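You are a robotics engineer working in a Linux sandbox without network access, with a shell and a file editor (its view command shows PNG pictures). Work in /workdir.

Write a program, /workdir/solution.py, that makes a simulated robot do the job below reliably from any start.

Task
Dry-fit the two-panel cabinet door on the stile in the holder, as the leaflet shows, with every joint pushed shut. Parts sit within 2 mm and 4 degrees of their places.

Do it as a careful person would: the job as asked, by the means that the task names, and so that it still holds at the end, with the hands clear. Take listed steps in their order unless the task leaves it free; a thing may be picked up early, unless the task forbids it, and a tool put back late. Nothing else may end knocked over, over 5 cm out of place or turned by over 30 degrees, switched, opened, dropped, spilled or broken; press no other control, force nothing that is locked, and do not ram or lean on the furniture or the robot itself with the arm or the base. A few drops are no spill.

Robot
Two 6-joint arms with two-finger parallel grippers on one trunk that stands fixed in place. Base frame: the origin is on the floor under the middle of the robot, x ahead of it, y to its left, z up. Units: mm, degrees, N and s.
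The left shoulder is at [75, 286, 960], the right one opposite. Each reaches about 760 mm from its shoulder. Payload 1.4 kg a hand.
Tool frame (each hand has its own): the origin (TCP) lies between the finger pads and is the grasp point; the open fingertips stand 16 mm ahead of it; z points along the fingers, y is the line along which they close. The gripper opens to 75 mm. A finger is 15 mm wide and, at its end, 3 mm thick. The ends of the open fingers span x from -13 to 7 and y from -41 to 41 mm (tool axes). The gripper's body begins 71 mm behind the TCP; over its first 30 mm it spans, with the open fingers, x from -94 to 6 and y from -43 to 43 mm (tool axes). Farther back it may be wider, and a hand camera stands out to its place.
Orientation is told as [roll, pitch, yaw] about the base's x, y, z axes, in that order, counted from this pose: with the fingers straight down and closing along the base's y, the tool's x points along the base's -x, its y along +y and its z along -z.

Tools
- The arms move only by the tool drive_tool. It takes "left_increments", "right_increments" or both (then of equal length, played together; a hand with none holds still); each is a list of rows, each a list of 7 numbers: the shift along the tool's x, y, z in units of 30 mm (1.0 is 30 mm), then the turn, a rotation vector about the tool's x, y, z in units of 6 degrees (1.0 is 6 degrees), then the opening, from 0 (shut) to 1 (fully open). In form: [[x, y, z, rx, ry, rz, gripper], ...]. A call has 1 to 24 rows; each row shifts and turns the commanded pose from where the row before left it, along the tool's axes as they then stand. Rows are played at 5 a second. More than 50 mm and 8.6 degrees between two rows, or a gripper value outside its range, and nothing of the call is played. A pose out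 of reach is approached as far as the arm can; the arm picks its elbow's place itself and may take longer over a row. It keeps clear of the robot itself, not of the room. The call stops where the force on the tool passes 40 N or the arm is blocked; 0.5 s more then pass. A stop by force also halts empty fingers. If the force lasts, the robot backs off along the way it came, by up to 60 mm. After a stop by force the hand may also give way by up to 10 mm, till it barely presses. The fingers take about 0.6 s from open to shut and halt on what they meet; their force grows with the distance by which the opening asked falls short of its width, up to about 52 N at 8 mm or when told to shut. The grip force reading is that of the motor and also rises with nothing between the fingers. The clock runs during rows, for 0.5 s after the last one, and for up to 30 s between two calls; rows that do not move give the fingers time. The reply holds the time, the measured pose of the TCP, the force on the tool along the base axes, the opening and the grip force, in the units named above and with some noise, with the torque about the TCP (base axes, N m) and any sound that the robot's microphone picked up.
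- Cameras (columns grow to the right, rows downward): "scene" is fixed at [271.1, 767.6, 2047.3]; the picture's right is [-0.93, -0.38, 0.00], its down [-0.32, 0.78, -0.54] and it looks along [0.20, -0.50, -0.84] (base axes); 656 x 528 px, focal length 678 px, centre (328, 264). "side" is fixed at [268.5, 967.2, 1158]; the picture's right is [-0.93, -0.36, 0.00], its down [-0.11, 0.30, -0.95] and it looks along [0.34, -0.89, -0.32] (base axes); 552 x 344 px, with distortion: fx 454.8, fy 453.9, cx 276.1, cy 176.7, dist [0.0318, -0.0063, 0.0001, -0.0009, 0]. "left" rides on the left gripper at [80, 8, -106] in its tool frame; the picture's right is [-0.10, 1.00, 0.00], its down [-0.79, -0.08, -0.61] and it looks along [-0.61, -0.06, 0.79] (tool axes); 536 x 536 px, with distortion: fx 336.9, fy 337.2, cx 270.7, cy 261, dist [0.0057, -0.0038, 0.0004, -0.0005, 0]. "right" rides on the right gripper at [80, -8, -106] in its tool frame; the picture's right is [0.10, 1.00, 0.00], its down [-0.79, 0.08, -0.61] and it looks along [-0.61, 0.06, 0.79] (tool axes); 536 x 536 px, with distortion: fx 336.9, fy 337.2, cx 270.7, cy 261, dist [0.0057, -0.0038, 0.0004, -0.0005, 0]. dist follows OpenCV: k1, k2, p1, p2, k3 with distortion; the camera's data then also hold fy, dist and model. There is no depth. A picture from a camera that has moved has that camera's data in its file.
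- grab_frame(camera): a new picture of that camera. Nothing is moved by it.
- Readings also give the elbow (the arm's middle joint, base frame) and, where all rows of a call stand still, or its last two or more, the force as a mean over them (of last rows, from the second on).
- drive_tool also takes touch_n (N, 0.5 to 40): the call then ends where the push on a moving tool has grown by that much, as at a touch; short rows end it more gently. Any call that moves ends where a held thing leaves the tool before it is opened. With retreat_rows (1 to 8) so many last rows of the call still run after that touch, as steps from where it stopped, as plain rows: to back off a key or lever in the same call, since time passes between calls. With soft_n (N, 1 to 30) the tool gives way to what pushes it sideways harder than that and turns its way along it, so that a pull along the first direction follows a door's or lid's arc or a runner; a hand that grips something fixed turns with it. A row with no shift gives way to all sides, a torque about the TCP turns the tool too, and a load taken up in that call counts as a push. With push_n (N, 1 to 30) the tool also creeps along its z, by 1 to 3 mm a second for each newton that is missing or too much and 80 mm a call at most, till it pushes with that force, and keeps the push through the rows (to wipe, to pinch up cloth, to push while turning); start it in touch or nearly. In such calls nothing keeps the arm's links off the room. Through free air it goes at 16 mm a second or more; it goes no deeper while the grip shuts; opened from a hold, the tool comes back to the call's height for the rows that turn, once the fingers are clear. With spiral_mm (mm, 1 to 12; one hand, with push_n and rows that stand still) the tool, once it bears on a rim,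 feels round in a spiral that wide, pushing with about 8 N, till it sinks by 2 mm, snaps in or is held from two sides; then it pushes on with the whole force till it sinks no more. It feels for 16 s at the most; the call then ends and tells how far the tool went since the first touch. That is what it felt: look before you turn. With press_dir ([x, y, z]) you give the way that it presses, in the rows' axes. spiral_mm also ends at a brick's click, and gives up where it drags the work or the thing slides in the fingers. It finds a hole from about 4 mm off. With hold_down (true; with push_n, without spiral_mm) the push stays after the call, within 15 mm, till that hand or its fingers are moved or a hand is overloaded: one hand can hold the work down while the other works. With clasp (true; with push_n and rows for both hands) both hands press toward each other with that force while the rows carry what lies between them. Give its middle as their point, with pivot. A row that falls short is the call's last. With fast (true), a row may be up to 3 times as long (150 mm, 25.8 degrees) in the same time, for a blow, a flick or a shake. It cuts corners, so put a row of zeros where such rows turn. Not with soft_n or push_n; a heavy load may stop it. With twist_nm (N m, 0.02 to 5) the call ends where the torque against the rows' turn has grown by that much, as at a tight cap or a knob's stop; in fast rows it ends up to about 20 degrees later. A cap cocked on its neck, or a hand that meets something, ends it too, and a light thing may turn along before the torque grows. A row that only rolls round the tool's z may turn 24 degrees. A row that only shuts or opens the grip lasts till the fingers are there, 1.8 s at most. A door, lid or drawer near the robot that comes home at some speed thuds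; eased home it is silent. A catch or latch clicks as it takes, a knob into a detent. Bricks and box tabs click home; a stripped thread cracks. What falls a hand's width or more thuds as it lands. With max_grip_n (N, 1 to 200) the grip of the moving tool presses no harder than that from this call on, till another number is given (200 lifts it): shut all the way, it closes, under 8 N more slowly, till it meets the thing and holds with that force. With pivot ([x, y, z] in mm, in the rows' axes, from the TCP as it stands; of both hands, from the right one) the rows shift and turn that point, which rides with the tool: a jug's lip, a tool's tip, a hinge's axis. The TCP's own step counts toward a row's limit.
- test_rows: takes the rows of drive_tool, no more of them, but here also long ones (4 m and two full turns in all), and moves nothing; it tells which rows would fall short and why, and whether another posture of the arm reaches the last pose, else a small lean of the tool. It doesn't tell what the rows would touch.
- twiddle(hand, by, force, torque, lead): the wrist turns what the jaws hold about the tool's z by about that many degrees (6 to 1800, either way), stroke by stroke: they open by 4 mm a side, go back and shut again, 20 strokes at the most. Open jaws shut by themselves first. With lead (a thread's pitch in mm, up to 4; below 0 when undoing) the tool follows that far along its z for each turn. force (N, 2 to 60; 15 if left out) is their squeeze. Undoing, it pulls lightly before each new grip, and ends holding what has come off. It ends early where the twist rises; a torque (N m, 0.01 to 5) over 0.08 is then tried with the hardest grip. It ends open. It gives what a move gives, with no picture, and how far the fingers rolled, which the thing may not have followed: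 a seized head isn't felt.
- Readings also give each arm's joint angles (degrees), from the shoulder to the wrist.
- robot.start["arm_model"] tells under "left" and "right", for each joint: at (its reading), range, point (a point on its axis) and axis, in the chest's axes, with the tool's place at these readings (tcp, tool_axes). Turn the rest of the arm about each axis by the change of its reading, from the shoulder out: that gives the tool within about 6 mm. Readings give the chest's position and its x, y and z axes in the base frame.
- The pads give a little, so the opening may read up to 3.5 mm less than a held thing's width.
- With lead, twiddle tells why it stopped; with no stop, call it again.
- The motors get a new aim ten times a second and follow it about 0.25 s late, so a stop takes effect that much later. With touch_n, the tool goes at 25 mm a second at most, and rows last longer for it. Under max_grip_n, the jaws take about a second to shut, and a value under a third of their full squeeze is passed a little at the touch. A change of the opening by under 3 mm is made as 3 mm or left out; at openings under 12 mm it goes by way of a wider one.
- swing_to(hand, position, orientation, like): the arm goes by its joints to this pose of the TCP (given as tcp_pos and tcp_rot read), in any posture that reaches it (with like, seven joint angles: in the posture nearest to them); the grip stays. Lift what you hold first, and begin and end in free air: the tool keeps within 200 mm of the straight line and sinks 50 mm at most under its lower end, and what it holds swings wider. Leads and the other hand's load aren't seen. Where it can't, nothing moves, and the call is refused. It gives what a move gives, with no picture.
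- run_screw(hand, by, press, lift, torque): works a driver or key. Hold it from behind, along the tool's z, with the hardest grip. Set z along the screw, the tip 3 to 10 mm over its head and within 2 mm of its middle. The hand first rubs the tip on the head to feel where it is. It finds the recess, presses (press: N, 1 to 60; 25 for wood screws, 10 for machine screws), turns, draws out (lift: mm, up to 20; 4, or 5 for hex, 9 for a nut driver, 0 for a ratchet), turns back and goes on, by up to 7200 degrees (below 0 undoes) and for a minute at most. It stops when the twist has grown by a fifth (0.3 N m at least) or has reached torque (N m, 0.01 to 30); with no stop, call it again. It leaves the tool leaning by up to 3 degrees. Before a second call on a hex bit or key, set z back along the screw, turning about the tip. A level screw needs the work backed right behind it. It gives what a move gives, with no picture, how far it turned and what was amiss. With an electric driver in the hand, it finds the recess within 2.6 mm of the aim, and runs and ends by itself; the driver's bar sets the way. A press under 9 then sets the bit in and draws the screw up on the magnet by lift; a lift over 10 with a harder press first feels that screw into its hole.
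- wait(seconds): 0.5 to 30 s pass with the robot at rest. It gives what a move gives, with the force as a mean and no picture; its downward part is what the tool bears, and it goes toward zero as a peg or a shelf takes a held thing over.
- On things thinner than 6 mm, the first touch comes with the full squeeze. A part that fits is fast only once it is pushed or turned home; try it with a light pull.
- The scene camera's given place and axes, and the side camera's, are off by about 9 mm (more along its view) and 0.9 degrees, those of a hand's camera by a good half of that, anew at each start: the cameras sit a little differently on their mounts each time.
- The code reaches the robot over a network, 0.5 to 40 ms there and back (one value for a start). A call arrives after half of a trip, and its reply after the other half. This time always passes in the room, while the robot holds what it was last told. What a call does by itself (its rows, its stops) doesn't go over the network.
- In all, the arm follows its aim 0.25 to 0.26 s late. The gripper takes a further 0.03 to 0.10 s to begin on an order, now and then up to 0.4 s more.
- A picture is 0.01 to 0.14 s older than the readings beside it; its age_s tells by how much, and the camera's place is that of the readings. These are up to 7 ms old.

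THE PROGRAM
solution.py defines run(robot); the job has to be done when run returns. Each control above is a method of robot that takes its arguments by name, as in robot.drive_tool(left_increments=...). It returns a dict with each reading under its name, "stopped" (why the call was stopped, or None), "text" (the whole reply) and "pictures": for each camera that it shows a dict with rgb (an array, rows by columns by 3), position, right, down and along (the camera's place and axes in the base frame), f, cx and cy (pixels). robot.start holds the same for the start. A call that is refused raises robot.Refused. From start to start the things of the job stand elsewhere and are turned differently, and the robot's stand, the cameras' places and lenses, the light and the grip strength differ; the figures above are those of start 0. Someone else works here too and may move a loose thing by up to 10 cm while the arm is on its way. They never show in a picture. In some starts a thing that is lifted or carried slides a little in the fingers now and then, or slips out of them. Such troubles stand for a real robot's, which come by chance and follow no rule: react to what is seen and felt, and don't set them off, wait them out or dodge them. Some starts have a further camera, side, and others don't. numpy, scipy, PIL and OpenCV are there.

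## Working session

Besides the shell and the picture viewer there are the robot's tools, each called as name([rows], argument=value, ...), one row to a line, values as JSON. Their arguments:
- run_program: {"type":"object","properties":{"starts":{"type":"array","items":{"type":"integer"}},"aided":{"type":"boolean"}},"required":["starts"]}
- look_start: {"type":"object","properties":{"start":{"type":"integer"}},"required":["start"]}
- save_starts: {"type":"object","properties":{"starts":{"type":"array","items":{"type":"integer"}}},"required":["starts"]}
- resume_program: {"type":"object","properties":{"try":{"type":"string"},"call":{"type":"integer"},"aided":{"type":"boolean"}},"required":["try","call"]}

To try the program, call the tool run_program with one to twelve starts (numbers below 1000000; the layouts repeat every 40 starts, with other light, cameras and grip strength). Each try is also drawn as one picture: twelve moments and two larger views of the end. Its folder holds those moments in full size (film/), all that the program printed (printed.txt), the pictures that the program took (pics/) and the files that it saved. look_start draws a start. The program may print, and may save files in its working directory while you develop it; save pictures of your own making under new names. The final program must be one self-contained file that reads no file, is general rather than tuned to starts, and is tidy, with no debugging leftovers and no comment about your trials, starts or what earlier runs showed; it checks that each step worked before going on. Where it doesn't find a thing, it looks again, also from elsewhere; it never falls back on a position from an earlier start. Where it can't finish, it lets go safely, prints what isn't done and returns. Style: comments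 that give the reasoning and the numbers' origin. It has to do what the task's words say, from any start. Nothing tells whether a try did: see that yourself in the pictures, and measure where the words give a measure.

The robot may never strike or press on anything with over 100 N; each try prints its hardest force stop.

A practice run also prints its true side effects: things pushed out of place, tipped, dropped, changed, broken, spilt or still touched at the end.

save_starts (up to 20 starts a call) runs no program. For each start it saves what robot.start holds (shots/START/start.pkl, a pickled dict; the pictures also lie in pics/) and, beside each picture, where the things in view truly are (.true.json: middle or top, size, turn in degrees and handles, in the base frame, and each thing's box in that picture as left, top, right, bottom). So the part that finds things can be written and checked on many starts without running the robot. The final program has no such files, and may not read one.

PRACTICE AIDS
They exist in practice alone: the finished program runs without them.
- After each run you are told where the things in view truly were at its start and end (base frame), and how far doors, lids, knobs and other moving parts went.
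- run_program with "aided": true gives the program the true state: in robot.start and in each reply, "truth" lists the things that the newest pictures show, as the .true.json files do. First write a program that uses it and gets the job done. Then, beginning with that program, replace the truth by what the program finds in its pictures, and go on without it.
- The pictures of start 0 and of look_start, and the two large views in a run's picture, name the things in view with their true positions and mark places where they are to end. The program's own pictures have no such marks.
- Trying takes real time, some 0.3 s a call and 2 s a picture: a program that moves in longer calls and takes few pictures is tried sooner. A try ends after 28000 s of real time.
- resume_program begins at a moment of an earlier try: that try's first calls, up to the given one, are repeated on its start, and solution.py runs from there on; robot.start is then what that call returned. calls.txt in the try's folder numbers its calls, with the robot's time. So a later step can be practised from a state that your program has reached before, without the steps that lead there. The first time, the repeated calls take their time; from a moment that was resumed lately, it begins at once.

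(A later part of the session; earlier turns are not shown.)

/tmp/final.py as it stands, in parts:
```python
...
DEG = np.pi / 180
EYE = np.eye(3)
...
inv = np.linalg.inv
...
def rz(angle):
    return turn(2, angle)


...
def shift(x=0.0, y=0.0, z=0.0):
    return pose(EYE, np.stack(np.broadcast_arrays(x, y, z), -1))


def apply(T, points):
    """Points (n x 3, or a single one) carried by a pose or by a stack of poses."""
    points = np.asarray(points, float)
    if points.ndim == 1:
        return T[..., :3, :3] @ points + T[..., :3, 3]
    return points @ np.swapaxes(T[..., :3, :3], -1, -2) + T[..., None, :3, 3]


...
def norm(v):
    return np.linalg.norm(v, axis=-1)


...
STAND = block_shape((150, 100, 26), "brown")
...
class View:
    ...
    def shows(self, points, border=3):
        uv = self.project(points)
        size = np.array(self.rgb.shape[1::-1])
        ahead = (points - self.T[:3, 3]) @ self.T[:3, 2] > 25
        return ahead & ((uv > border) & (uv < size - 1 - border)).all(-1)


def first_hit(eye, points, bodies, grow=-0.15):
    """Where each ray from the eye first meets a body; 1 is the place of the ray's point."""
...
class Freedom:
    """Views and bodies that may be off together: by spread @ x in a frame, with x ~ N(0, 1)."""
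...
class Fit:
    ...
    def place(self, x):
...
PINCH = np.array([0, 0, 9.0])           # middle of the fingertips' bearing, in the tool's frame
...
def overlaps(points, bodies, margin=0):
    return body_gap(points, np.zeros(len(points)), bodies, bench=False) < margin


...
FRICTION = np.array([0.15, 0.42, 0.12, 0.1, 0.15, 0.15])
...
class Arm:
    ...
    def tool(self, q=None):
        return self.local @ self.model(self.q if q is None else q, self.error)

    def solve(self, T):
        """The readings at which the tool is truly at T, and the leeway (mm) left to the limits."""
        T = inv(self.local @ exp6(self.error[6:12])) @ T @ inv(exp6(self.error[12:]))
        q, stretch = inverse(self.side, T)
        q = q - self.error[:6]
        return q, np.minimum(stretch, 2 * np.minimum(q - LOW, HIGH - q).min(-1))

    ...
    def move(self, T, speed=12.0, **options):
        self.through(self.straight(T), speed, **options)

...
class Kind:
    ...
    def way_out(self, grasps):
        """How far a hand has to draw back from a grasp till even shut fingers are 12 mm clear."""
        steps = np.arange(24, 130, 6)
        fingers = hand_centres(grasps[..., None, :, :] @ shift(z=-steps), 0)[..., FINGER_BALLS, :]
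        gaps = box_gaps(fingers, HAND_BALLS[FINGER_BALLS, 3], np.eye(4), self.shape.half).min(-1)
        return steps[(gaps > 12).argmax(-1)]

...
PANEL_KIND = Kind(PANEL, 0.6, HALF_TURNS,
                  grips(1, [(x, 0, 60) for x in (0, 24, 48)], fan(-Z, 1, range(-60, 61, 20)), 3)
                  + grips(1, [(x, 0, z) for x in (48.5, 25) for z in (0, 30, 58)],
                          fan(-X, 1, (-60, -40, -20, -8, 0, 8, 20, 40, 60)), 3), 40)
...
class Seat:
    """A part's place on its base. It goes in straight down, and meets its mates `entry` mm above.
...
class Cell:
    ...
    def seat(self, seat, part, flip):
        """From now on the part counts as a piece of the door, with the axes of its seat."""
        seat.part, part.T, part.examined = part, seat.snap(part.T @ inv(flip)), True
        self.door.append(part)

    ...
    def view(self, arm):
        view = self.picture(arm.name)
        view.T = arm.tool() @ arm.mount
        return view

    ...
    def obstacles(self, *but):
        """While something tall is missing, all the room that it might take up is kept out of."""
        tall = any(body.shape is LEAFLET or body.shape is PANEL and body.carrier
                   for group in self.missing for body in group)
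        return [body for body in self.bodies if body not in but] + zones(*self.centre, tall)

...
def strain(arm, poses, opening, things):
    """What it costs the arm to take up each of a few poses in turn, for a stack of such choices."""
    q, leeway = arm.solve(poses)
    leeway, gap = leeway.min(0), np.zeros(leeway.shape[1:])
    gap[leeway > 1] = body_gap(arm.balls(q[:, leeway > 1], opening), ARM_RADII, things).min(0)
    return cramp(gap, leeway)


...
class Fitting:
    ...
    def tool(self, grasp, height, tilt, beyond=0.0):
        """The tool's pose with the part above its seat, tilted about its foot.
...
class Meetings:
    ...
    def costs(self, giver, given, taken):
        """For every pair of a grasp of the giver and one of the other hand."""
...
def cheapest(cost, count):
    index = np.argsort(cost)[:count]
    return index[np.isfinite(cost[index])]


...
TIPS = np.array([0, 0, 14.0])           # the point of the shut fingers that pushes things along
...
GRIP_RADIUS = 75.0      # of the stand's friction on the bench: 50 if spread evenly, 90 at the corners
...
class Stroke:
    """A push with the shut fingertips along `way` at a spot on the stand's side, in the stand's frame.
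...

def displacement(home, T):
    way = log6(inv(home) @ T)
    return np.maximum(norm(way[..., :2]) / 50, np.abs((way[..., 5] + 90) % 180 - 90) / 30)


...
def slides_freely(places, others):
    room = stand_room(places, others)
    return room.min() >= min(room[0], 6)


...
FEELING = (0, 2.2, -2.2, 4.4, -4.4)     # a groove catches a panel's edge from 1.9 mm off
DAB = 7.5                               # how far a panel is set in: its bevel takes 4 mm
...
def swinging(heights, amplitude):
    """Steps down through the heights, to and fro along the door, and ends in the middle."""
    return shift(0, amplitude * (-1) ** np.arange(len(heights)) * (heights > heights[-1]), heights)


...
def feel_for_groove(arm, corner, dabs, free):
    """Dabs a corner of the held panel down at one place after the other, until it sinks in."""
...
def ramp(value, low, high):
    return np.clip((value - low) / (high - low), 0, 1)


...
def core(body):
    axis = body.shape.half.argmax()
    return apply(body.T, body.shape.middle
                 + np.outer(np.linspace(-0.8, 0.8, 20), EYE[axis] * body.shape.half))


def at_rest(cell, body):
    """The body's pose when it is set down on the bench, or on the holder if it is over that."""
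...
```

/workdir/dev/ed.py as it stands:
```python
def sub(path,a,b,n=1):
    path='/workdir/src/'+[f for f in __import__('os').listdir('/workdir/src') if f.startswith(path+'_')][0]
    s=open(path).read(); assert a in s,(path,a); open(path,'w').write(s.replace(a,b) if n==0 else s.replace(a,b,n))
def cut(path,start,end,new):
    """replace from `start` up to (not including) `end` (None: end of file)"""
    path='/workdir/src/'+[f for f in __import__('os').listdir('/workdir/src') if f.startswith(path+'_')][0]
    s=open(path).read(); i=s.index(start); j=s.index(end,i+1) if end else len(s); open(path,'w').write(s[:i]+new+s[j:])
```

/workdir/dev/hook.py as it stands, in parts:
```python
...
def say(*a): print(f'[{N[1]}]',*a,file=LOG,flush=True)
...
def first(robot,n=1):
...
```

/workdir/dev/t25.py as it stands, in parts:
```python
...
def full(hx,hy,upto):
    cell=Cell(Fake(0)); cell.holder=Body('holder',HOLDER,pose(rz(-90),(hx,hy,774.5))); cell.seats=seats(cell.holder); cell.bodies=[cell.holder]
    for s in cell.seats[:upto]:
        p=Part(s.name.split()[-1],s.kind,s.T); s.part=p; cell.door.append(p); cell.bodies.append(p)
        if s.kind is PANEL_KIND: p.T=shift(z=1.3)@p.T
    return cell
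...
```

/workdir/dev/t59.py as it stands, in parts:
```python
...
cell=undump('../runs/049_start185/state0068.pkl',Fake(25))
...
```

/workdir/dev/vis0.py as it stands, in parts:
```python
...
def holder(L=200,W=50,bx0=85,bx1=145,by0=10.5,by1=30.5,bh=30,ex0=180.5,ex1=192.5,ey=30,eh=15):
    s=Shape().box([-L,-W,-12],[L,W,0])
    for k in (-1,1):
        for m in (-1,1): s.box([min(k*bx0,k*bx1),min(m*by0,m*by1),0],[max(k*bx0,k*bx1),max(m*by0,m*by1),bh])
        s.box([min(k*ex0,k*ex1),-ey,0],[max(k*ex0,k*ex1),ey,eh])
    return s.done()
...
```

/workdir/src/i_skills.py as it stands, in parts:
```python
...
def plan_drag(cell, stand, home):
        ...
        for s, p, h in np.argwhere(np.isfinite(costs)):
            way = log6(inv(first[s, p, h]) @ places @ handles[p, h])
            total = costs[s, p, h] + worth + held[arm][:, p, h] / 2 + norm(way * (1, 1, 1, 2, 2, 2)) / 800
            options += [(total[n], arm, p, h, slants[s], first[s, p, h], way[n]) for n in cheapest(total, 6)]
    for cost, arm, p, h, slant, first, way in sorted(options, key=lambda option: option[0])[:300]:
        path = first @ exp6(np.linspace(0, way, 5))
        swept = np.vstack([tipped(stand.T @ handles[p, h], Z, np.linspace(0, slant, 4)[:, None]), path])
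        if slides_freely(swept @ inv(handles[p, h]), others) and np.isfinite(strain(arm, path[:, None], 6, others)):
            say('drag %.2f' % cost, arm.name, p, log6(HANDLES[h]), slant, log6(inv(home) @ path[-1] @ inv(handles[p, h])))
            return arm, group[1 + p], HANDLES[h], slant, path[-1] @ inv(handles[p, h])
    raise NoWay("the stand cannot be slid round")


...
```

```bash
cd /workdir; ./trc 1017 | sed -n '/^\[672\]/,$p' | cut -c1-230 | head -50; sed -n 715,730p runs/054_start1017/calls.txt | cut -c1-200; grep -v "^setback" runs/054_start1017/printed.txt | tail -5; ls runs/054_start1017/ runs/054_start1017/film | grep -v "^L\|^state\|^setback"
```

```text
[672] look L157 ['left', 'right'] True sup 0.84/728 | panel 0.97/34 [-0.1 -0. 1.1 0.1 -0. 0.] | stile 0.82/565 [-0.5 0. 0.1 -0.1 -0. 0.] | rail 0.80/77 [-0.5 -0.1 0. -0.1 0. 0.1] | rail 0.74/88 [0. 0. 0. -0.2 0. -0.2] | rail 0.83/
[672] seated left panel [0.1 0.1 1.1 0.1 -0.1 1.2] [-0.3 -0.4] []
[672] true 1.1689497525373866 []
[672] ===== right panel
[677] show L158
[677] plan 3.8 right [37.9 0. 31.8 135.8 0. -118.1] {'lean': 0, 'slant': 0, 'spare': 20, 'cost': 0.0} (np.float64(14.0), 133)
[681] look L159 ['right'] True sup 0.82/151 | stand 0.86/98 [0. 0.1 -0.2 -0.1 0.1 0.1] | panel 0.84/68 [0. -0. -0. -0.7 -0. 0.] cam 1.0/0.2 0.7s
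[683] look L160 ['right'] True sup 0.74/192 | stand 0.85/107 [-0. 0.7 -0.1 -0. 0. 0.2] | panel 0.82/74 [-0. -0.1 0. -0. -0. 0.1] cam 0.3/0.1 0.7s
[686] clamped 5.2 [4.8 0. 0.1 0. 0.2 0.]
[688] look L161 ['right'] True sup 0.83/110 | panel 0.84/80 [-0.2 -0.2 -0.7 -0.2 0.7 -0.3] cam 0.2/0.1 0.6s
[688] lifted True [762.8 -205.7 842.7] [-0.6 -0.8 0.] [0.1 -0. 1.] []
[688] plan 3.2 right [37.8 -0.2 26.7 135.3 -0.5 -118.6] None (np.float64(14.0), 133)
[694] look L162 ['left', 'right'] True sup 0.82/638 | panel 0.70/195 [1.1 -0.1 1.3 -0.1 3.3 0.1] | stile 0.87/344 [0.1 0.2 0. -0.4 0. 0.] | rail 0.00/0 [0. 0. 0. 0. 0. 0.] | rail 0.86/121 [0.2 -0. 0. -0.1 0. -0.6] | rail 0.90/147 
[694] line 7 [0.5 -3.2 1.2 -0.8 -3. 8.8]
[701] look L163 ['left', 'right'] True sup 0.82/627 | panel 0.71/194 [0.8 -0.1 -0.6 -0.2 0.4 0.] | stile 0.87/335 [0. 0.2 0. -0.4 0. 0.] | rail 0.00/0 [0. 0. 0. 0. 0. 0.] | rail 0.87/121 [0.2 -0. 0. -0. 0. -0.5] | rail 0.90/141 [-
[701] line 4 [-0.2 -0.5 2.1 -0.1 -0.5 2.8]
[701] cant [1. -0.2 0.5 1. 1.4 0.5]
[705] above [-1.5 1. -2.]
[706] dab 0 [0.1 0.1 6.1] [-3.2 -0.8 -1.]
[707] dab 1.2 [-0.7 -1.3 -1.2] [-3.9 -0.2 -1.1]
[711] above [0.3 0.8 1.1]
[712] dab 0 [0.4 -0.2 0.8] [1.2 0.9 -0.6]
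[714] look L164 ['left', 'right'] True sup 0.81/643 | panel 0.70/200 [-1.1 -0. 0.8 -0.1 -0.6 0.1] | stile 0.87/345 [-0.3 0.2 -0.1 -0.4 -0. 0.] | rail 0.00/0 [0. 0. 0. 0. 0. 0.] | rail 0.88/119 [-0.1 -0.1 0. -0.2 0. 0.4] | rail 0.8
[714] entered [-2.4 0.7 134.2 -2.4 1.4 133.6] [1.2 0.9 -0.6] [-0.1 0.1]
[717] look L165 ['left', 'right'] True sup 0.76/555 | panel 0.61/169 [-0.1 -0. -0.3 -0.1 1.2 -0.1] | stile 0.82/288 [0.5 -0. 0.2 0.1 0. 0.] | rail 0.68/1 [-0. -0. 0. 0.1 0. 0.] | rail 0.85/113 [0.4 0.1 0. -0.5 0. -0.5] | rail 0.91
[717] entered [0.4 1.4 131.1 0.4 0.9 133.4] [4. 0.7 0.6] [2.6 2.9]
[717] sunk in 14.0 9.878187927989758 133.39339347799097 [-2.5 -1.6 0.9 0.2 -0.2 -1.]
[721] stood up 10 18.54936633541818 [0.3 0.8 1. -0.1 0.5 0.3] 19.91201571312302
[725] look L166 ['left', 'right'] True sup 0.64/254 | stile 0.64/254 [-0. 0. -0. -0. -0. 0.] | rail 0.77/59 [0. -0. 0. 0. 0. 0.7] | rail 0.92/70 [-0.1 0. 0. 0.2 0. 0.1] | rail 0.02/66 [-0. -0. 0. 0.1 0. -0.] | panel 0.86/58 [0.1 0
[725] followed [-66. 14. 18. 19.8 21.2 -32.3 -38.5 -43.1 -47.2 -51.4 -66.7 -59.4 -66.3 -64.7 -60.9 -74.9 -80.9 -84.3 -82.8] [0. 0.1 16.2 0. 0.1 16.2]
[727] rests [132.6 160.9 153.5 164.9 158.1 179.2 181.7]
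[729] look L167 ['left', 'right'] True sup 0.71/586 | panel 0.91/41 [-0.1 0. -1.5 -0.2 1.4 0.] | stile 0.68/494 [-0.5 0.1 0.3 -0.2 -0. 0.] | rail 0.79/76 [-0.1 -0. 0. 0. 0. 0.7] | rail 0.82/89 [-0.5 -0. 0. 0.1 0. 0.] | rail 0.04/8
[729] seated right panel [-0.5 0.2 8.7 -0.7 -0.2 1.3] [-0.5 -0.7] []
[729] stroke free left 2.0 0.0 15.0 -90.0 0.0
[734] look L168 ['left'] True sup 0.77/427 | stile 0.74/276 [-0.4 -0.1 0. -0.2 -0.1 0.] | rail 0.00/0 [0. 0. 0. 0. 0. 0.] | rail 0.81/99 [-0.6 0. 0. -0.3 0. -0.5] | rail 0.04/41 [0. -0. 0. 0.1 0. 0.1] | panel 0.97/21 [-0. 0. 0. -0
[736] leaning [3.9 -0. 1.1] [-5.5 1.8 2.1] []
[737] stroked [4.5 -17.9 3.2] [-5. 3. 1.1] []
[741] rests [230.7 210.6 200.1 208.6 210. 225.3 211.4]
[743] look L169 ['left', 'right'] True sup 0.77/679 | panel 0.91/51 [2.7 -0.1 -0.2 -0.3 1.4 -0.2] | stile 0.75/508 [0.4 -0.1 0. 0. 0. -0.] | rail 0.75/77 [0.1 -0. 0. -0.3 0. 0.6] | rail 0.88/101 [-0.4 -0.1 0. 0.2 0. 0.2] | rail 0.
[743] seated right panel [2.5 0.2 9.5 2. -0.6 -0.8] [-5.3 -5.5] []
[743] stroke free left 2.5 0.0 15.0 -90.0 0.0
[746] look L170 ['left'] True sup 0.75/427 | stile 0.73/291 [-0.2 -0.2 -0.1 -0.2 -0.1 0.] | rail 0.00/0 [0. 0. 0. 0. 0. 0.] | rail 0.82/108 [-0.1 -0. 0. 0.1 0. 0.1] | rail 0.01/42 [0. -0. 0. 0. 0. 0.] | panel 1.00/24 [0. -0. 0. 0.
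[748] leaning [2.9 0. 1.4] [-8.5 3.5 2.9] []
[749] stroked [2.3 -19.9 4.5] [-7.1 3.2 3.] []
[753] rests [194.7 173.1 162.4 171. 171.2 194.3 174.]
[755] look L171 ['left', 'right'] True sup 0.74/620 | panel 0.92/51 [2.5 0. 1. -0.9 -0.1 -0.3] | stile 0.72/509 [0.3 -0.1 0.1 -0.1 -0. 0.] | rail 0.76/73 [0. -0. 0. 0.1 0. 0.8] | rail 0.87/104 [-0.3 -0.1 0. 0.1 0. 0.1] | rail 0.06
[755] seated right panel [2.4 0.5 9.6 2. -0.7 -0.6] [-6.1 -6.4] []
[761] look L172 ['left', 'right'] True sup 0.61/623 | panel 0.81/106 [-0.6 0.7 1.8 -1. -0.5 -0.1] | stile 0.55/516 [-0.2 -0.1 -0. 0. 0. 0.] | rail 0.57/53 [-0. -0. 0. 1.3 0. 0.7] | rail 0.72/152 [0. 0. 0. 0.5 0. 0.9] | rail 0.12/1
[764] look L173 ['left', 'right'] True sup 0.63/595 | panel 0.83/98 [-0.1 0.7 -0.1 0.3 -0.5 -0.8] | stile 0.57/488 [0.1 -0.1 -0. 0. -0. 0.] | rail 0.56/46 [0. -0. 0. 0.6 0. 0.7] | rail 0.75/137 [0. -0. 0. 0.5 0. 0.8] | rail 0.17/1
[767] righted 23.688336924488794
715 1163.0 s drive_tool
716 1163.1 s grab_frame
717 1163.1 s grab_frame
718 1165.4 s drive_tool
719 1166.7 s drive_tool
720 1172.1 s drive_tool
721 1175.0 s drive_tool
722 1176.3 s drive_tool
723 1181.2 s drive_tool
724 1181.2 s grab_frame
725 1181.2 s grab_frame
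726 1184.7 s drive_tool
727 1184.7 s grab_frame
728 1186.9 s grab_frame
729 1186.9 s grab_frame
730 1193.9 s drive_tool
EXC
calls 1278 2317s
runs/054_start1017/:
calls.txt
film
film.png
lag.txt
pics
printed.txt
scene.pkl
solution.py
trace.txt

runs/054_start1017/film:
00_0s.png
01_93s.png
02_199s.png
03_388s.png
04_685s.png
05_906s.png
06_1291s.png
07_1653s.png
08_1952s.png
09_2106s.png
10_2391s.png
11_2667s.png
```

```bash
cd /workdir; ls runs/054_start1017/pics | sort -n | awk -F_ '$1>=712 && $1<=732' | grep png; python3 - <<'E'
import cv2,numpy as np,glob
d='/workdir/runs/054_start1017/'
fs=sorted([f for f in glob.glob(d+'pics/*.png') if 714<=int(f.split('/')[-1].split('_')[0])<=726])
print(fs)
ims=[cv2.imread(f) for f in fs][-4:]+[cv2.imread(d+'film/06_1291s.png')]
print([i.shape for i in ims])
ims=[cv2.resize(i,(int(i.shape[1]*536/i.shape[0]),536)) for i in ims]
a=np.hstack(ims[:3]); b=np.hstack(ims[3:]); w=max(a.shape[1],b.shape[1])
cv2.imwrite('dev/m.png',np.vstack([np.pad(x,((0,0),(0,w-x.shape[1]),(0,0))) for x in (a,b)]))
E
```

```text
713_left.png
714_right.png
716_left.png
717_left.png
718_right.png
723_scene.png
727_right.png
729_right.png
['/workdir/runs/054_start1017/pics/714_right.png', '/workdir/runs/054_start1017/pics/716_left.png', '/workdir/runs/054_start1017/pics/717_left.png', '/workdir/runs/054_start1017/pics/718_right.png', '/workdir/runs/054_start1017/pics/723_scene.png']
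[(536, 536, 3), (536, 536, 3), (536, 536, 3), (528, 656, 3), (400, 640, 3)]
```

View /workdir/dev/m.png

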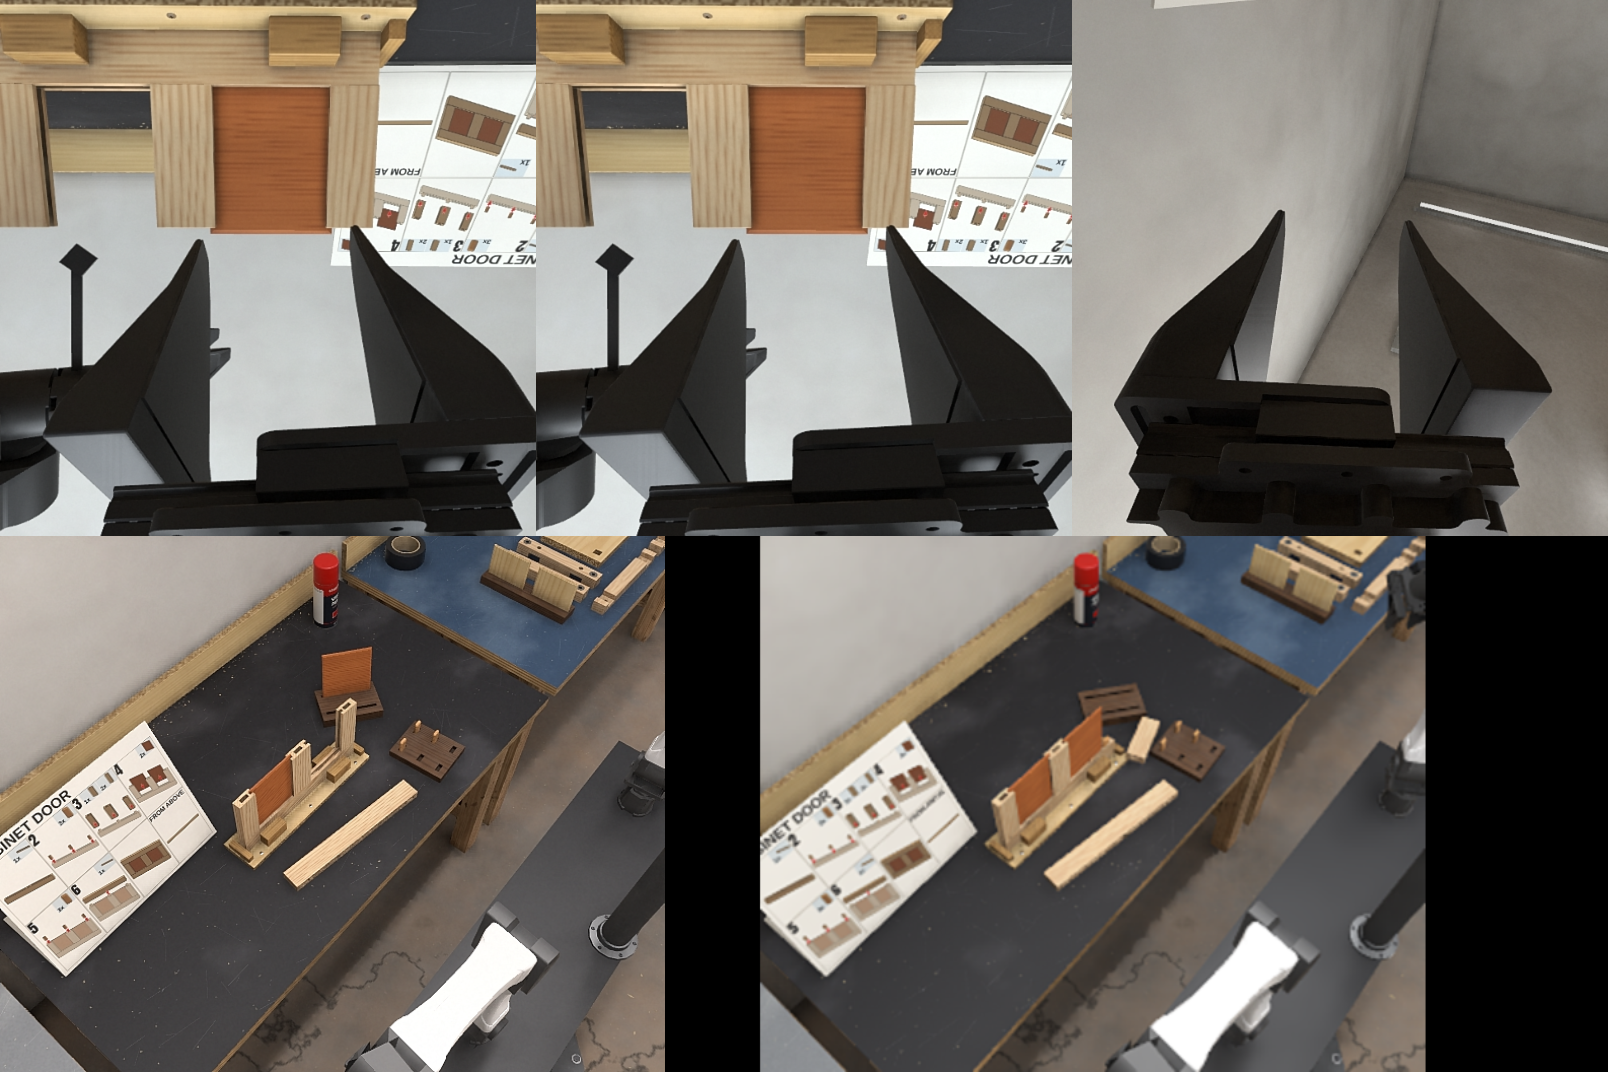

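```bash
cd /workdir; ./mo 1017 165 166 167; cd dev; python3 t63.py 2>&1 | head -12
```

```text
grasp [[ 0.1 -0.  -1.  37.8]
 [-0.  -1.   0.  -0.2]
 [-1.   0.  -0.1 26.7]
 [ 0.   0.   0.   1. ]]
[3.2] 14 133 [[1. 0. 0. 0.]
 [0. 1. 0. 0.]
 [0. 0. 1. 0.]
 [0. 0. 0. 1.]]
[649.3 -48.8 863. ]
lean (43.4, 127, array([ 644., -135.,  950.]), np.float64(24.0), 7, array([ 11.,  58.,  42.,  18.,  14., -41.]))
0 [ 653.  -11. 1021.] (47.9, 127, array([ 624., -140.,  942.]), np.float64(24.0), -28, array([ 11.,  68.,  22.,  32.,  12., -32.])) 47.9 [ 658. -126.  960.]
5 [ 653.  -11. 1021.] (44.1, 127, array([ 635., -136.,  949.]), np.float64(24.0), -6, array([ 11.,  69.,  22.,  22.,  17., -22.])) 44.1 [ 649. -127.  960.]
```

View /workdir/dev/m.png

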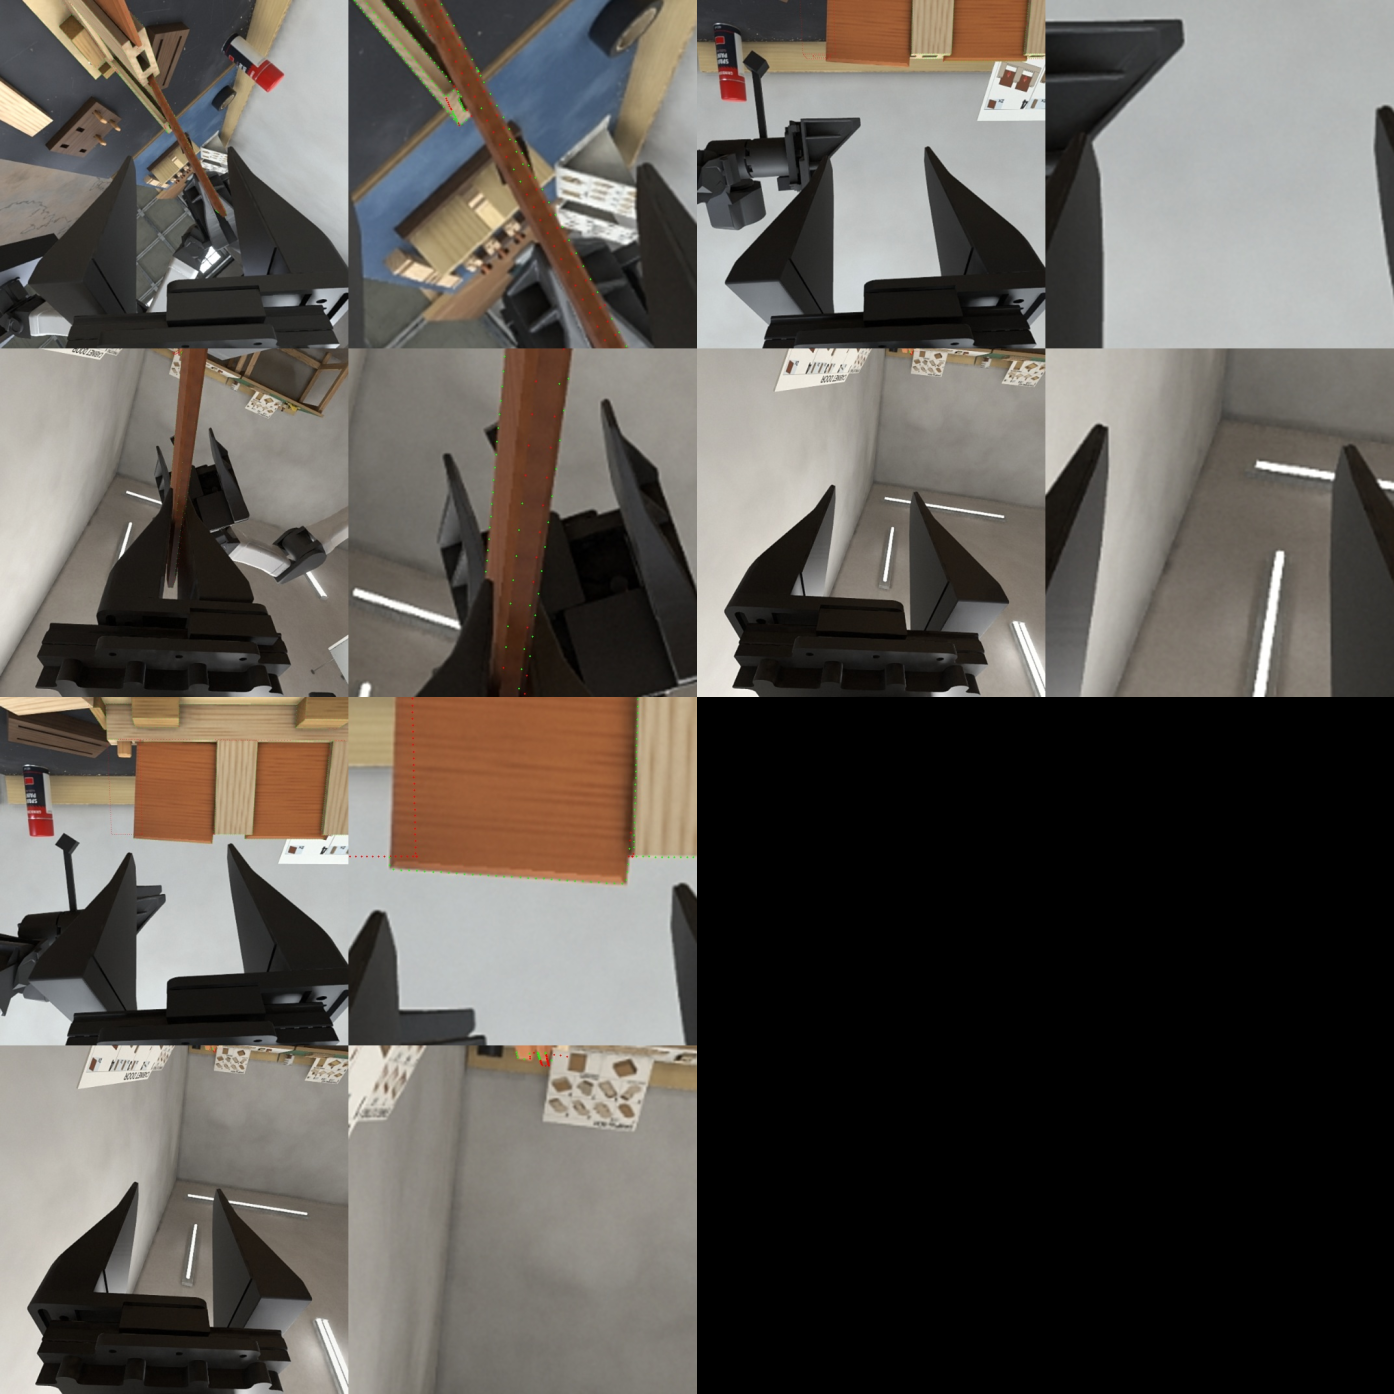

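```bash
cd /workdir; for f in src/[a-z]_*.py; do awk -v f=$f 'length>105 && $0 !~ /say\(/ {print f":"FNR":"$0}' $f; done; grep -n "# dev\|as e:" src/*.py; grep -n -i "start\b\|trial\|earlier\|run \|layout" src/*.py | grep "#\|\"\"\"" 
```

```text
src/e_arm.py:36:        self.cause_doubt = np.diag(np.concatenate([np.full(7, 1.5), FRICTION / 2, np.full(6, 0.15)]) ** 2)
src/f_parts.py:202:    panels = [Seat(f"{place} panel", PANEL_KIND, stile, shift(x, 0, 86), 138.6, ways, rails=rails[i:i + 2])
src/g_cell.py:37:        boxes += [((x + near, y - 650, 0), (x + 300, y + 650, top)) for near, top in ((40, 1010), (-100, 890))]
src/g_cell.py:122:            widened = [Freedom(f.members, f.frame, f.spread * (width if f.vital else 1)) for f in freedoms]
src/h_plan.py:67:    binding = bool(part.jammed) * np.abs(apply(grasps.T, PINCH)[:, 0]) / 40     # if drawn out by a corner
src/h_plan.py:115:    seesaw = (len(seat.joints) > 1) * (grasps.width > 30) * ramp(np.abs(apply(grasps.T, PINCH)[:, 0]), 58, 40)
src/h_plan.py:126:        q, leeway = arm.solve(np.array([last, last @ shift(z=-back), way.tool(G, seat.entry - 2, way.lean),
src/h_plan.py:205:                          np.array([0.5 * max(holder.failures - 1, 0)]), part.kind.way_out(holder.grasp[None]))
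src/i_skills.py:217:        pivot, angle = np.cross(Z, way) * GRIP_RADIUS ** 2 / lever, length * lever / (GRIP_RADIUS ** 2 + lever ** 2)
src/i_skills.py:252:STROKES = [Stroke(STAND.half * (side * EYE[axis] + end * EYE[1 - axis]) + 4 * Z, rz(slant) @ EYE[axis] * -side,
src/i_skills.py:254:                      (0, 1), (-1, 1), (-0.8, -0.5, -0.2, 0.2, 0.5, 0.8), (-15, 0, 15), (15, 25, 38, 52, 70))]
src/i_skills.py:281:    """An arm, a panel and a handle on it, the slant at which that is reached, and the stand's new place."""
src/i_skills.py:303:            total = costs[s, p, h] + worth + held[arm][:, p, h] / 2 + norm(way * (1, 1, 1, 2, 2, 2)) / 800
src/i_skills.py:304:            options += [(total[n], arm, p, h, slants[s], first[s, p, h], way[n]) for n in cheapest(total, 6)]
src/i_skills.py:308:        if slides_freely(swept @ inv(handles[p, h]), others) and np.isfinite(strain(arm, path[:, None], 6, others)):
src/j_fitting.py:15:LEDGE = 8.6                             # the depth of the stile's groove, on whose ends a panel may catch
src/j_fitting.py:87:            path = shift(np.sin(2 * np.arange(9))) @ swinging(np.linspace(2, 0, 9), np.linspace(2, 5.5, 9))
src/j_fitting.py:127:    sunk = feel_for_groove(arm, first, [shift(*1.8 * along) @ shift(across + slope, 0, [4, -DAB]) @ canted
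src/j_fitting.py:186:    forks = 5 + arm.gripped * np.cos(angles * DEG) + (part.kind.way_out(arm.grasp) - 10) * np.sin(angles * DEG)
src/j_fitting.py:224:        path, _ = arm.solve(np.array([shift(*offset) @ way.tool(arm.grasp, seat.entry - depth, tilt, beyond)
src/j_fitting.py:343:        # The holding hand's camera may show nothing but the part; then it takes two views from the other.
src/j_fitting.py:505:    costs = np.array([strain(arm, poses, 0, cell.obstacles()) + np.abs(heading) / 60 for arm in cell.arms])
src/j_fitting.py:518:    arm.move(shift(*4 * away + 15 * downhill) @ T, speed=4, force=force * (away + 0.7 * downhill), point=TIPS)
src/k_finding.py:171:        rivals = [(merit, guess) for merit, guess in rivals if not overlaps(core(guess[0]), cell.bodies) and (
src/k_finding.py:183:                                      for name, place in cell.mirages), guess) for merit, guess in rivals]
src/k_finding.py:359:            seen &= view.shows(strip) & (first_hit(eye, strip, [body], -0.2 if body is part else doubt) > 1)
src/e_arm.py:262:        goal, _ = self.solve(T)  # dev
src/e_arm.py:271:            before = self.q  # dev
src/g_cell.py:351:        except NoWay as e:
src/d_hand.py:7:# Joint ranges and link lengths are those of robot.start["arm_model"], without its idle joint;
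src/h_plan.py:190:    """The cheapest chain of grasps from where a part is into its seat; only its start is kept.
```

```bash
cd /workdir; cp -r src /tmp/src_055a; PYTHONPATH=dev python3 - <<'E'
from ed import *
sub('e','''        self.cause_doubt = np.diag(np.concatenate([np.full(7, 1.5), FRICTION / 2, np.full(6, 0.15)]) ** 2)
''','''        self.cause_doubt = np.diag(np.array([1.5] * 7 + [*FRICTION / 2] + [0.15] * 6) ** 2)
''')
sub('f','''    panels = [Seat(f"{place} panel", PANEL_KIND, stile, shift(x, 0, 86), 138.6, ways, rails=rails[i:i + 2])
''','''    panels = [Seat(f"{place} panel", PANEL_KIND, stile, shift(x, 0, 86), 138.6, ways,
                   rails=rails[i:i + 2])
''')
sub('g','''        boxes += [((x + near, y - 650, 0), (x + 300, y + 650, top)) for near, top in ((40, 1010), (-100, 890))]
''','''        boxes += [((x + near, y - 650, 0), (x + 300, y + 650, top))
                  for near, top in ((40, 1010), (-100, 890))]
''')
sub('g','''            widened = [Freedom(f.members, f.frame, f.spread * (width if f.vital else 1)) for f in freedoms]
''','''            widened = [Freedom(f.members, f.frame, f.spread * (width if f.vital else 1))
                       for f in freedoms]
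''')
sub('h','''    binding = bool(part.jammed) * np.abs(apply(grasps.T, PINCH)[:, 0]) / 40     # if drawn out by a corner
''','''    # Drawn out of its seat by a corner, a part binds.
    binding = bool(part.jammed) * np.abs(apply(grasps.T, PINCH)[:, 0]) / 40
''')
sub('h','''    seesaw = (len(seat.joints) > 1) * (grasps.width > 30) * ramp(np.abs(apply(grasps.T, PINCH)[:, 0]), 58, 40)
''','''    off_centre = np.abs(apply(grasps.T, PINCH)[:, 0])
    seesaw = (len(seat.joints) > 1) * (grasps.width > 30) * ramp(off_centre, 58, 40)
''')
sub('h','''        q, leeway = arm.solve(np.array([last, last @ shift(z=-back), way.tool(G, seat.entry - 2, way.lean),
''','''        q, leeway = arm.solve(np.array([last, last @ shift(z=-back),
                                        way.tool(G, seat.entry - 2, way.lean),
''')
sub('h','''                          np.array([0.5 * max(holder.failures - 1, 0)]), part.kind.way_out(holder.grasp[None]))
''','''                          np.array([0.5 * max(holder.failures - 1, 0)]),
                          part.kind.way_out(holder.grasp[None]))
''')
sub('i','''        pivot, angle = np.cross(Z, way) * GRIP_RADIUS ** 2 / lever, length * lever / (GRIP_RADIUS ** 2 + lever ** 2)
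''','''        pivot = np.cross(Z, way) * GRIP_RADIUS ** 2 / lever
        angle = length * lever / (GRIP_RADIUS ** 2 + lever ** 2)
''')
cut('i','STROKES = [','def displacement','''STROKES = [Stroke(STAND.half * (side * EYE[axis] + end * EYE[1 - axis]) + 4 * Z,
                  rz(slant) @ EYE[axis] * -side, length)
           for axis, side, end, slant, length in itertools.product(
               (0, 1), (-1, 1), (-0.8, -0.5, -0.2, 0.2, 0.5, 0.8), (-15, 0, 15), (15, 25, 38, 52, 70))]


''')
sub('i','''"""An arm, a panel and a handle on it, the slant at which that is reached, and the stand's new place."""''','''"""An arm, a panel, a handle on it, the slant at which that is reached, and the stand's new place."""''')
sub('i','''            total = costs[s, p, h] + worth + held[arm][:, p, h] / 2 + norm(way * (1, 1, 1, 2, 2, 2)) / 800
            options += [(total[n], arm, p, h, slants[s], first[s, p, h], way[n]) for n in cheapest(total, 6)]
    for cost, arm, p, h''','''            total = (costs[s, p, h] + worth + held[arm][:, p, h] / 2
                     + norm(way * (1, 1, 1, 2, 2, 2)) / 800)
            options += [(total[n], arm, p, h, slants[s], first[s, p, h], way[n])
                        for n in cheapest(total, 6)]
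    for _, arm, p, h''')
sub('i',"say('drag %.2f' % cost,","say('drag %.2f' % _,")
sub('i','''        if slides_freely(swept @ inv(handles[p, h]), others) and np.isfinite(strain(arm, path[:, None], 6, others)):
''','''        if (slides_freely(swept @ inv(handles[p, h]), others)
                and np.isfinite(strain(arm, path[:, None], 6, others))):
''')
sub('j',"# the depth of the stile's groove, on whose ends a panel may catch","# the stile's groove is so deep; a panel may catch on its ends")
sub('j','''            path = shift(np.sin(2 * np.arange(9))) @ swinging(np.linspace(2, 0, 9), np.linspace(2, 5.5, 9))
''','''            path = (shift(np.sin(2 * np.arange(9)))
                    @ swinging(np.linspace(2, 0, 9), np.linspace(2, 5.5, 9)))
''')
sub('j','''    sunk = feel_for_groove(arm, first, [shift(*1.8 * along) @ shift(across + slope, 0, [4, -DAB]) @ canted
                                        for across in FEELING], True)
''','''    sunk = feel_for_groove(arm, first, [
        shift(*1.8 * along) @ shift(across + slope, 0, [4, -DAB]) @ canted for across in FEELING], True)
''')
sub('j','''    forks = 5 + arm.gripped * np.cos(angles * DEG) + (part.kind.way_out(arm.grasp) - 10) * np.sin(angles * DEG)
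''','''    bite = part.kind.way_out(arm.grasp) - 10
    forks = 5 + arm.gripped * np.cos(angles * DEG) + bite * np.sin(angles * DEG)
''')
sub('j','''        path, _ = arm.solve(np.array([shift(*offset) @ way.tool(arm.grasp, seat.entry - depth, tilt, beyond)
                                      for depth, tilt, beyond in stages]))
''','''        poses = [way.tool(arm.grasp, seat.entry - depth, tilt, beyond) for depth, tilt, beyond in stages]
        path, _ = arm.solve(shift(*offset) @ np.array(poses))
''')
sub('j',"# The holding hand's camera may show nothing but the part; then it takes two views from the other.","# The holding hand's camera may show nothing but the part; then the other has to give two views.")
sub('j','''    costs = np.array([strain(arm, poses, 0, cell.obstacles()) + np.abs(heading) / 60 for arm in cell.arms])
''','''    costs = np.array([strain(arm, poses, 0, cell.obstacles()) for arm in cell.arms])
    costs += np.abs(heading) / 60
''')
sub('j','''    arm.move(shift(*4 * away + 15 * downhill) @ T, speed=4, force=force * (away + 0.7 * downhill), point=TIPS)
''','''    arm.move(shift(*4 * away + 15 * downhill) @ T, speed=4, force=force * (away + 0.7 * downhill),
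             point=TIPS)
''')
sub('k','''        rivals = [(merit, guess) for merit, guess in rivals if not overlaps(core(guess[0]), cell.bodies) and (
            not isinstance(lead, Part) or abs(at_rest(cell, guess[0]) - guess[0].T)[2, 3] < 7)]
''','''        rivals = [(merit, guess) for merit, guess in rivals
                  if not overlaps(core(guess[0]), cell.bodies)
                  and (not isinstance(lead, Part) or abs(at_rest(cell, guess[0]) - guess[0].T)[2, 3] < 7)]
''')
sub('k','''                                      for name, place in cell.mirages), guess) for merit, guess in rivals]
''','''                                      for name, place in cell.mirages), guess)
                  for merit, guess in rivals]
''')
sub('k','''            seen &= view.shows(strip) & (first_hit(eye, strip, [body], -0.2 if body is part else doubt) > 1)
''','''            seen &= first_hit(eye, strip, [body], -0.2 if body is part else doubt) > 1
            seen &= view.shows(strip)
''')
E
python3 dev/build.py /tmp/final.py; awk 'length>105{print FNR": "$0}' /tmp/final.py; python3 -m pyflakes /tmp/final.py 2>&1 | head; cat dev/t59.py | head -40; cat dev/hook.py
```

```text
undefined set()
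unused set()
3352 lines; long: 1
2942:                   and (not isinstance(lead, Part) or abs(at_rest(cell, guess[0]) - guess[0].T)[2, 3] < 7)]
python3.13: No module named pyflakes
from sim import *
import core
np.set_printoptions(precision=1,suppress=True,linewidth=200)
core.say=print; core.true=lambda *a:[]; core.log_lag=lambda *a:0
def play(self,aims,**k):
    self.aim=np.array(aims)[-1]; self.q=self.aim; self.carry()
    self.width=self.opening
Arm.play=play; Arm.aim_for=lambda s,q,t=0:q; Arm.lead=lambda s,q,f,p=0:0*q
Cell.locate=lambda *a,**k:[]
Arm.anchor=lambda s:0
cell=undump('../runs/049_start185/state0068.pkl',Fake(25))
for a in cell.arms: a.q=a.aim=a.parked
rake(cell,choose(cell,cell.seats[0]))
for hx,hy in [(497,30),(597,90),(647,-60),(647,90)]:
    cell=Cell(Fake(0)); cell.missing=[]
    for a in cell.arms: a.q=a.aim=a.parked; a.sightings=[1]
    cell.holder=Body('holder',HOLDER,pose(rz(-90),(hx,hy,774.5))); cell.bodies=[cell.holder]; cell.door=[]; cell.seats=seats(cell.holder)
    for s in cell.seats[:9]:
        part=Part('rail' if 'rail' in s.name else 'x',s.kind,s.T)
        s.part=part; cell.bodies.append(part); cell.door.append(part)
        if len(s.rails)>1:
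            for arm in viewpoints(cell,part):
                C=arm.tool()@arm.mount; d=part.T[:3,3]-C[:3,3]; print(hx,hy,s.name,arm.name,'sight',unit(d)*10,norm(d).round()); break
            for a,b in ((8.6,0),(0,8.6)):
                part.T = s.T @ shift(z=(a + b) / 2) @ about(-PANEL.half * Z, ry((a - b) / 121 / DEG))
                print('   ',s.misses(part.T).ravel())
                try: joggle(cell,s)
                except Setback as e: print('SB',e)
            part.T=s.T
"""development logging: overlays of every look, trace of every call"""
from sim import *
import core
LOG=open('trace.txt','w'); N=[0,0]
def say(*a): print(f'[{N[1]}]',*a,file=LOG,flush=True)
core.say=say
_look=Cell.look
def look(self,arms,freedoms=(),reach=12,views=None,least=SOFT,widths=(1,)):
    t=time.time(); before={b:b.T for b in self.bodies}
    fit=_look(self,arms,freedoms,reach,views,least,widths); N[0]+=1; freedoms=fit.freedoms[:len(freedoms)]
    ims=[]; at=0
    for v in fit.views:
        im=cv2.resize(v.rgb[:,:,::-1],None,fx=3,fy=3,interpolation=cv2.INTER_CUBIC); c=[]
        for e in fit.edges:
            if e.view is not v: continue
            for u,m,w in zip(e.uv,fit.matched[at:],e.weight): cv2.circle(im,(int((u[0]+.5)*3),int((u[1]+.5)*3)),1,(0,255,0) if m>.45*w else (0,0,255),-1)
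            at+=len(e.uv)
            if freedoms and e.body is freedoms[0].members[0] and len(e.uv): c=e.uv
        ims.append(cv2.resize(im,None,fx=1/3,fy=1/3,interpolation=cv2.INTER_AREA))
        x,y=np.clip((np.mean(c,0) if len(c) else v.centre)*3-268,0,np.array(im.shape[1::-1])-536).astype(int); ims.append(im[y:y+536,x:x+536])
    mosaic(ims,2,f'L{N[0]:03d}.jpg')
    say(f'look L{N[0]:03d}',[a.name for a in arms],fit.found,'sup %.2f/%d'%fit.support(),*['| %s %.2f/%d'%(f.members[0].name,*fit.support(f.members))+' '+str(f.spread@f.x) for f in freedoms],'cam %.1f/%.1f'%tuple(np.max([norm((f.spread@f.x).reshape(2,3)) for f in fit.freedoms[len(freedoms):]],0)),'%.1fs'%(time.time()-t))
    return fit
Cell.look=look
class Spy:
    def __init__(s,robot): s.r=robot; s.start=robot.start; s.Refused=robot.Refused; s.truth=None; s.last={}; s.seen={}
    def __getattr__(s,n):
        def f(**k):
            r=getattr(s.r,n)(**k); N[1]+=1
            if n=='grab_frame' and k['camera'] in ('scene','side'):
                if k['camera'] not in s.last: pickle.dump(r['pictures'][k['camera']],open(k['camera']+'.pkl','wb'))
                s.last.update(r['pictures'])
            if r.get('truth'):
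                s.truth=r['truth']
                for t in s.truth:
                    if t['name'] in ('tenon block','panel stand'):
                        p=np.r_[t['centre'],t['yaw']]; o=s.seen.setdefault(t['name'],p)
                        if norm(p-o)>2.5: say('MOVED',t['name'],p-o); s.seen[t['name']]=p
            extra=[l for l in r['text'].split('\n') if l and not l.startswith(('clock','left_','right_','chest','left joints','right joints','stops so far'))] if n!='grab_frame' else ''
            if extra: say(n,extra)
            return r
        return f
def true(cell,name):
    return [(t['centre'],t['yaw'],t['tilt']) for t in cell.robot.truth or [] if name in t['name']]
def show(views,bodies,scene):
    N[0]+=1; mosaic([draw(v,bodies,scene,2,col=(0,0,255)) for v in views],1,f'L{N[0]:03d}.jpg'); say(f'show L{N[0]:03d}')
core.show=show
_survey=core.survey
def survey(cell):
    try: _survey(cell)
    finally:
        if cell.robot.last.get('scene') and cell.scene is not None:
            v=View(cell.robot.last['scene']); v.T=cell.scene; show([v],cell.bodies,cell.bodies)
core.survey=survey
_drive=core.drive_home
def drive_home(cell,seat):
    r=_drive(cell,seat)
    say('true',r,[t for t in true(cell,seat.part.name) if norm(np.array(t[0])-seat.T[:3,3])<45])
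    return r
core.drive_home=drive_home
_complete=core.complete
def complete(cell,seat):
    dump(cell,f'state{N[1]:04d}.pkl'); _complete(cell,seat)
core.complete=complete
_regain=core.regain
def regain(cell):
    dump(cell,f'setback{N[1]:04d}.pkl'); _regain(cell)
core.regain=regain
core.true=true
def resume(robot,path,prepare=None,only=99):
    import traceback
    robot=Spy(robot); cell=undump(path,robot)
    for a in cell.arms: a.read(robot.start); a.anchor()
    try:
        todo=cell.open_seats()[:only]
        if prepare: prepare(cell)
        for seat in todo: persist(cell,functools.partial(complete,cell,seat))
        if only==99: persist(cell,functools.partial(finish,cell))
    except Exception: say(traceback.format_exc()[-1500:]); print('EXC')
    print('calls',N[1])
def go(robot):
    import traceback
    core.print=lambda *a: (say('PRINT',*a), print(*a) if 'setback' not in a[0] else 0)
    t=time.time()
    try: core.run(Spy(robot))
    except Exception: say(traceback.format_exc()[-1500:]); print('EXC')
    print('calls',N[1],'%.0fs'%(time.time()-t))
LAG=open('lag.txt','w')
def log_lag(arm,q,travel): print(arm.name,N[1],'miss',np.round(q-arm.q,2).tolist(),'lag',np.round(arm.aim-arm.q,2).tolist(),'mm %.1f'%norm((arm.tool(q)-arm.tool())[:3,3]),file=LAG,flush=True)
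core.log_lag=log_lag
def log_lag(arm,q,travel,kind='move'):
    load=arm.lead(q, Z * arm.held.kind.weight, inv(arm.grasp)[:3, 3]) if arm.held else np.zeros(6)
    print(json.dumps([arm.name,N[1],kind]+[np.round(v,3).tolist() for v in (q,travel,arm.aim,arm.q,load)]),file=LAG,flush=True)
core.log_lag=log_lag
def stand_test(robot):
    import traceback, types
    robot=Spy(robot); cell=Cell(robot)
    core.print=lambda *a: say('PRINT',*a)
    def one():
        for count in range(4):
            if not (cell.left.held or cell.right.held):
                survey(cell)
                part=min([b for b in cell.bodies if b.shape is PANEL and b.carrier],key=lambda p:min(pick_cost(cell,p),9)+p.T[0,3]/200)
                say('pick cost',pick_cost(cell,part),true(cell,'stand'))
                if pick_cost(cell,part)>.3+.2*count:
                    dump(cell,f'state{N[1]:04d}.pkl'); bring_round(cell,part.carrier); continue
                o=min([(*pick_options(cell,a,part),a) for a in cell.arms],key=lambda o:o[0].min()); i=o[0].argmin()
                take(cell,types.SimpleNamespace(arm=o[2],grasp=part.kind.grasps[i],approach=IN_LINE[0]),part)
            return put_down(cell,cell.left if cell.left.held else cell.right)
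    try:
        for arm in cell.arms: arm.anchor()
        persist(cell,functools.partial(find_holder,cell),3); cell.missing+=kit()
        for k in range(2): say('===== panel',k); persist(cell,one,3)
        say('===== back'); dump(cell,f'state{N[1]:04d}.pkl'); persist(cell,functools.partial(put_back,cell),3)
        say('end',true(cell,'stand'))
    except Exception: say(traceback.format_exc()[-1500:]); print('EXC')
    print('calls',N[1])
class Enough(Exception): pass
LIMIT=[99,0]
def regain(cell):
    dump(cell,f'setback{N[1]:04d}.pkl'); LIMIT[1]+=1
    if LIMIT[1]>=LIMIT[0]: raise Enough()
    _regain(cell)
core.regain=regain
def first(robot,n=1):
    import traceback
    core.print=lambda *a: say('PRINT',*a)
    robot=Spy(robot); cell=Cell(robot)
    try:
        for arm in cell.arms: arm.anchor()
        persist(cell,functools.partial(take_stock,cell),4)
        for seat in cell.seats[:n]: persist(cell,functools.partial(complete,cell,seat))
    except Exception: say(traceback.format_exc()[-1500:]); print('EXC')
    print('calls',N[1])
```

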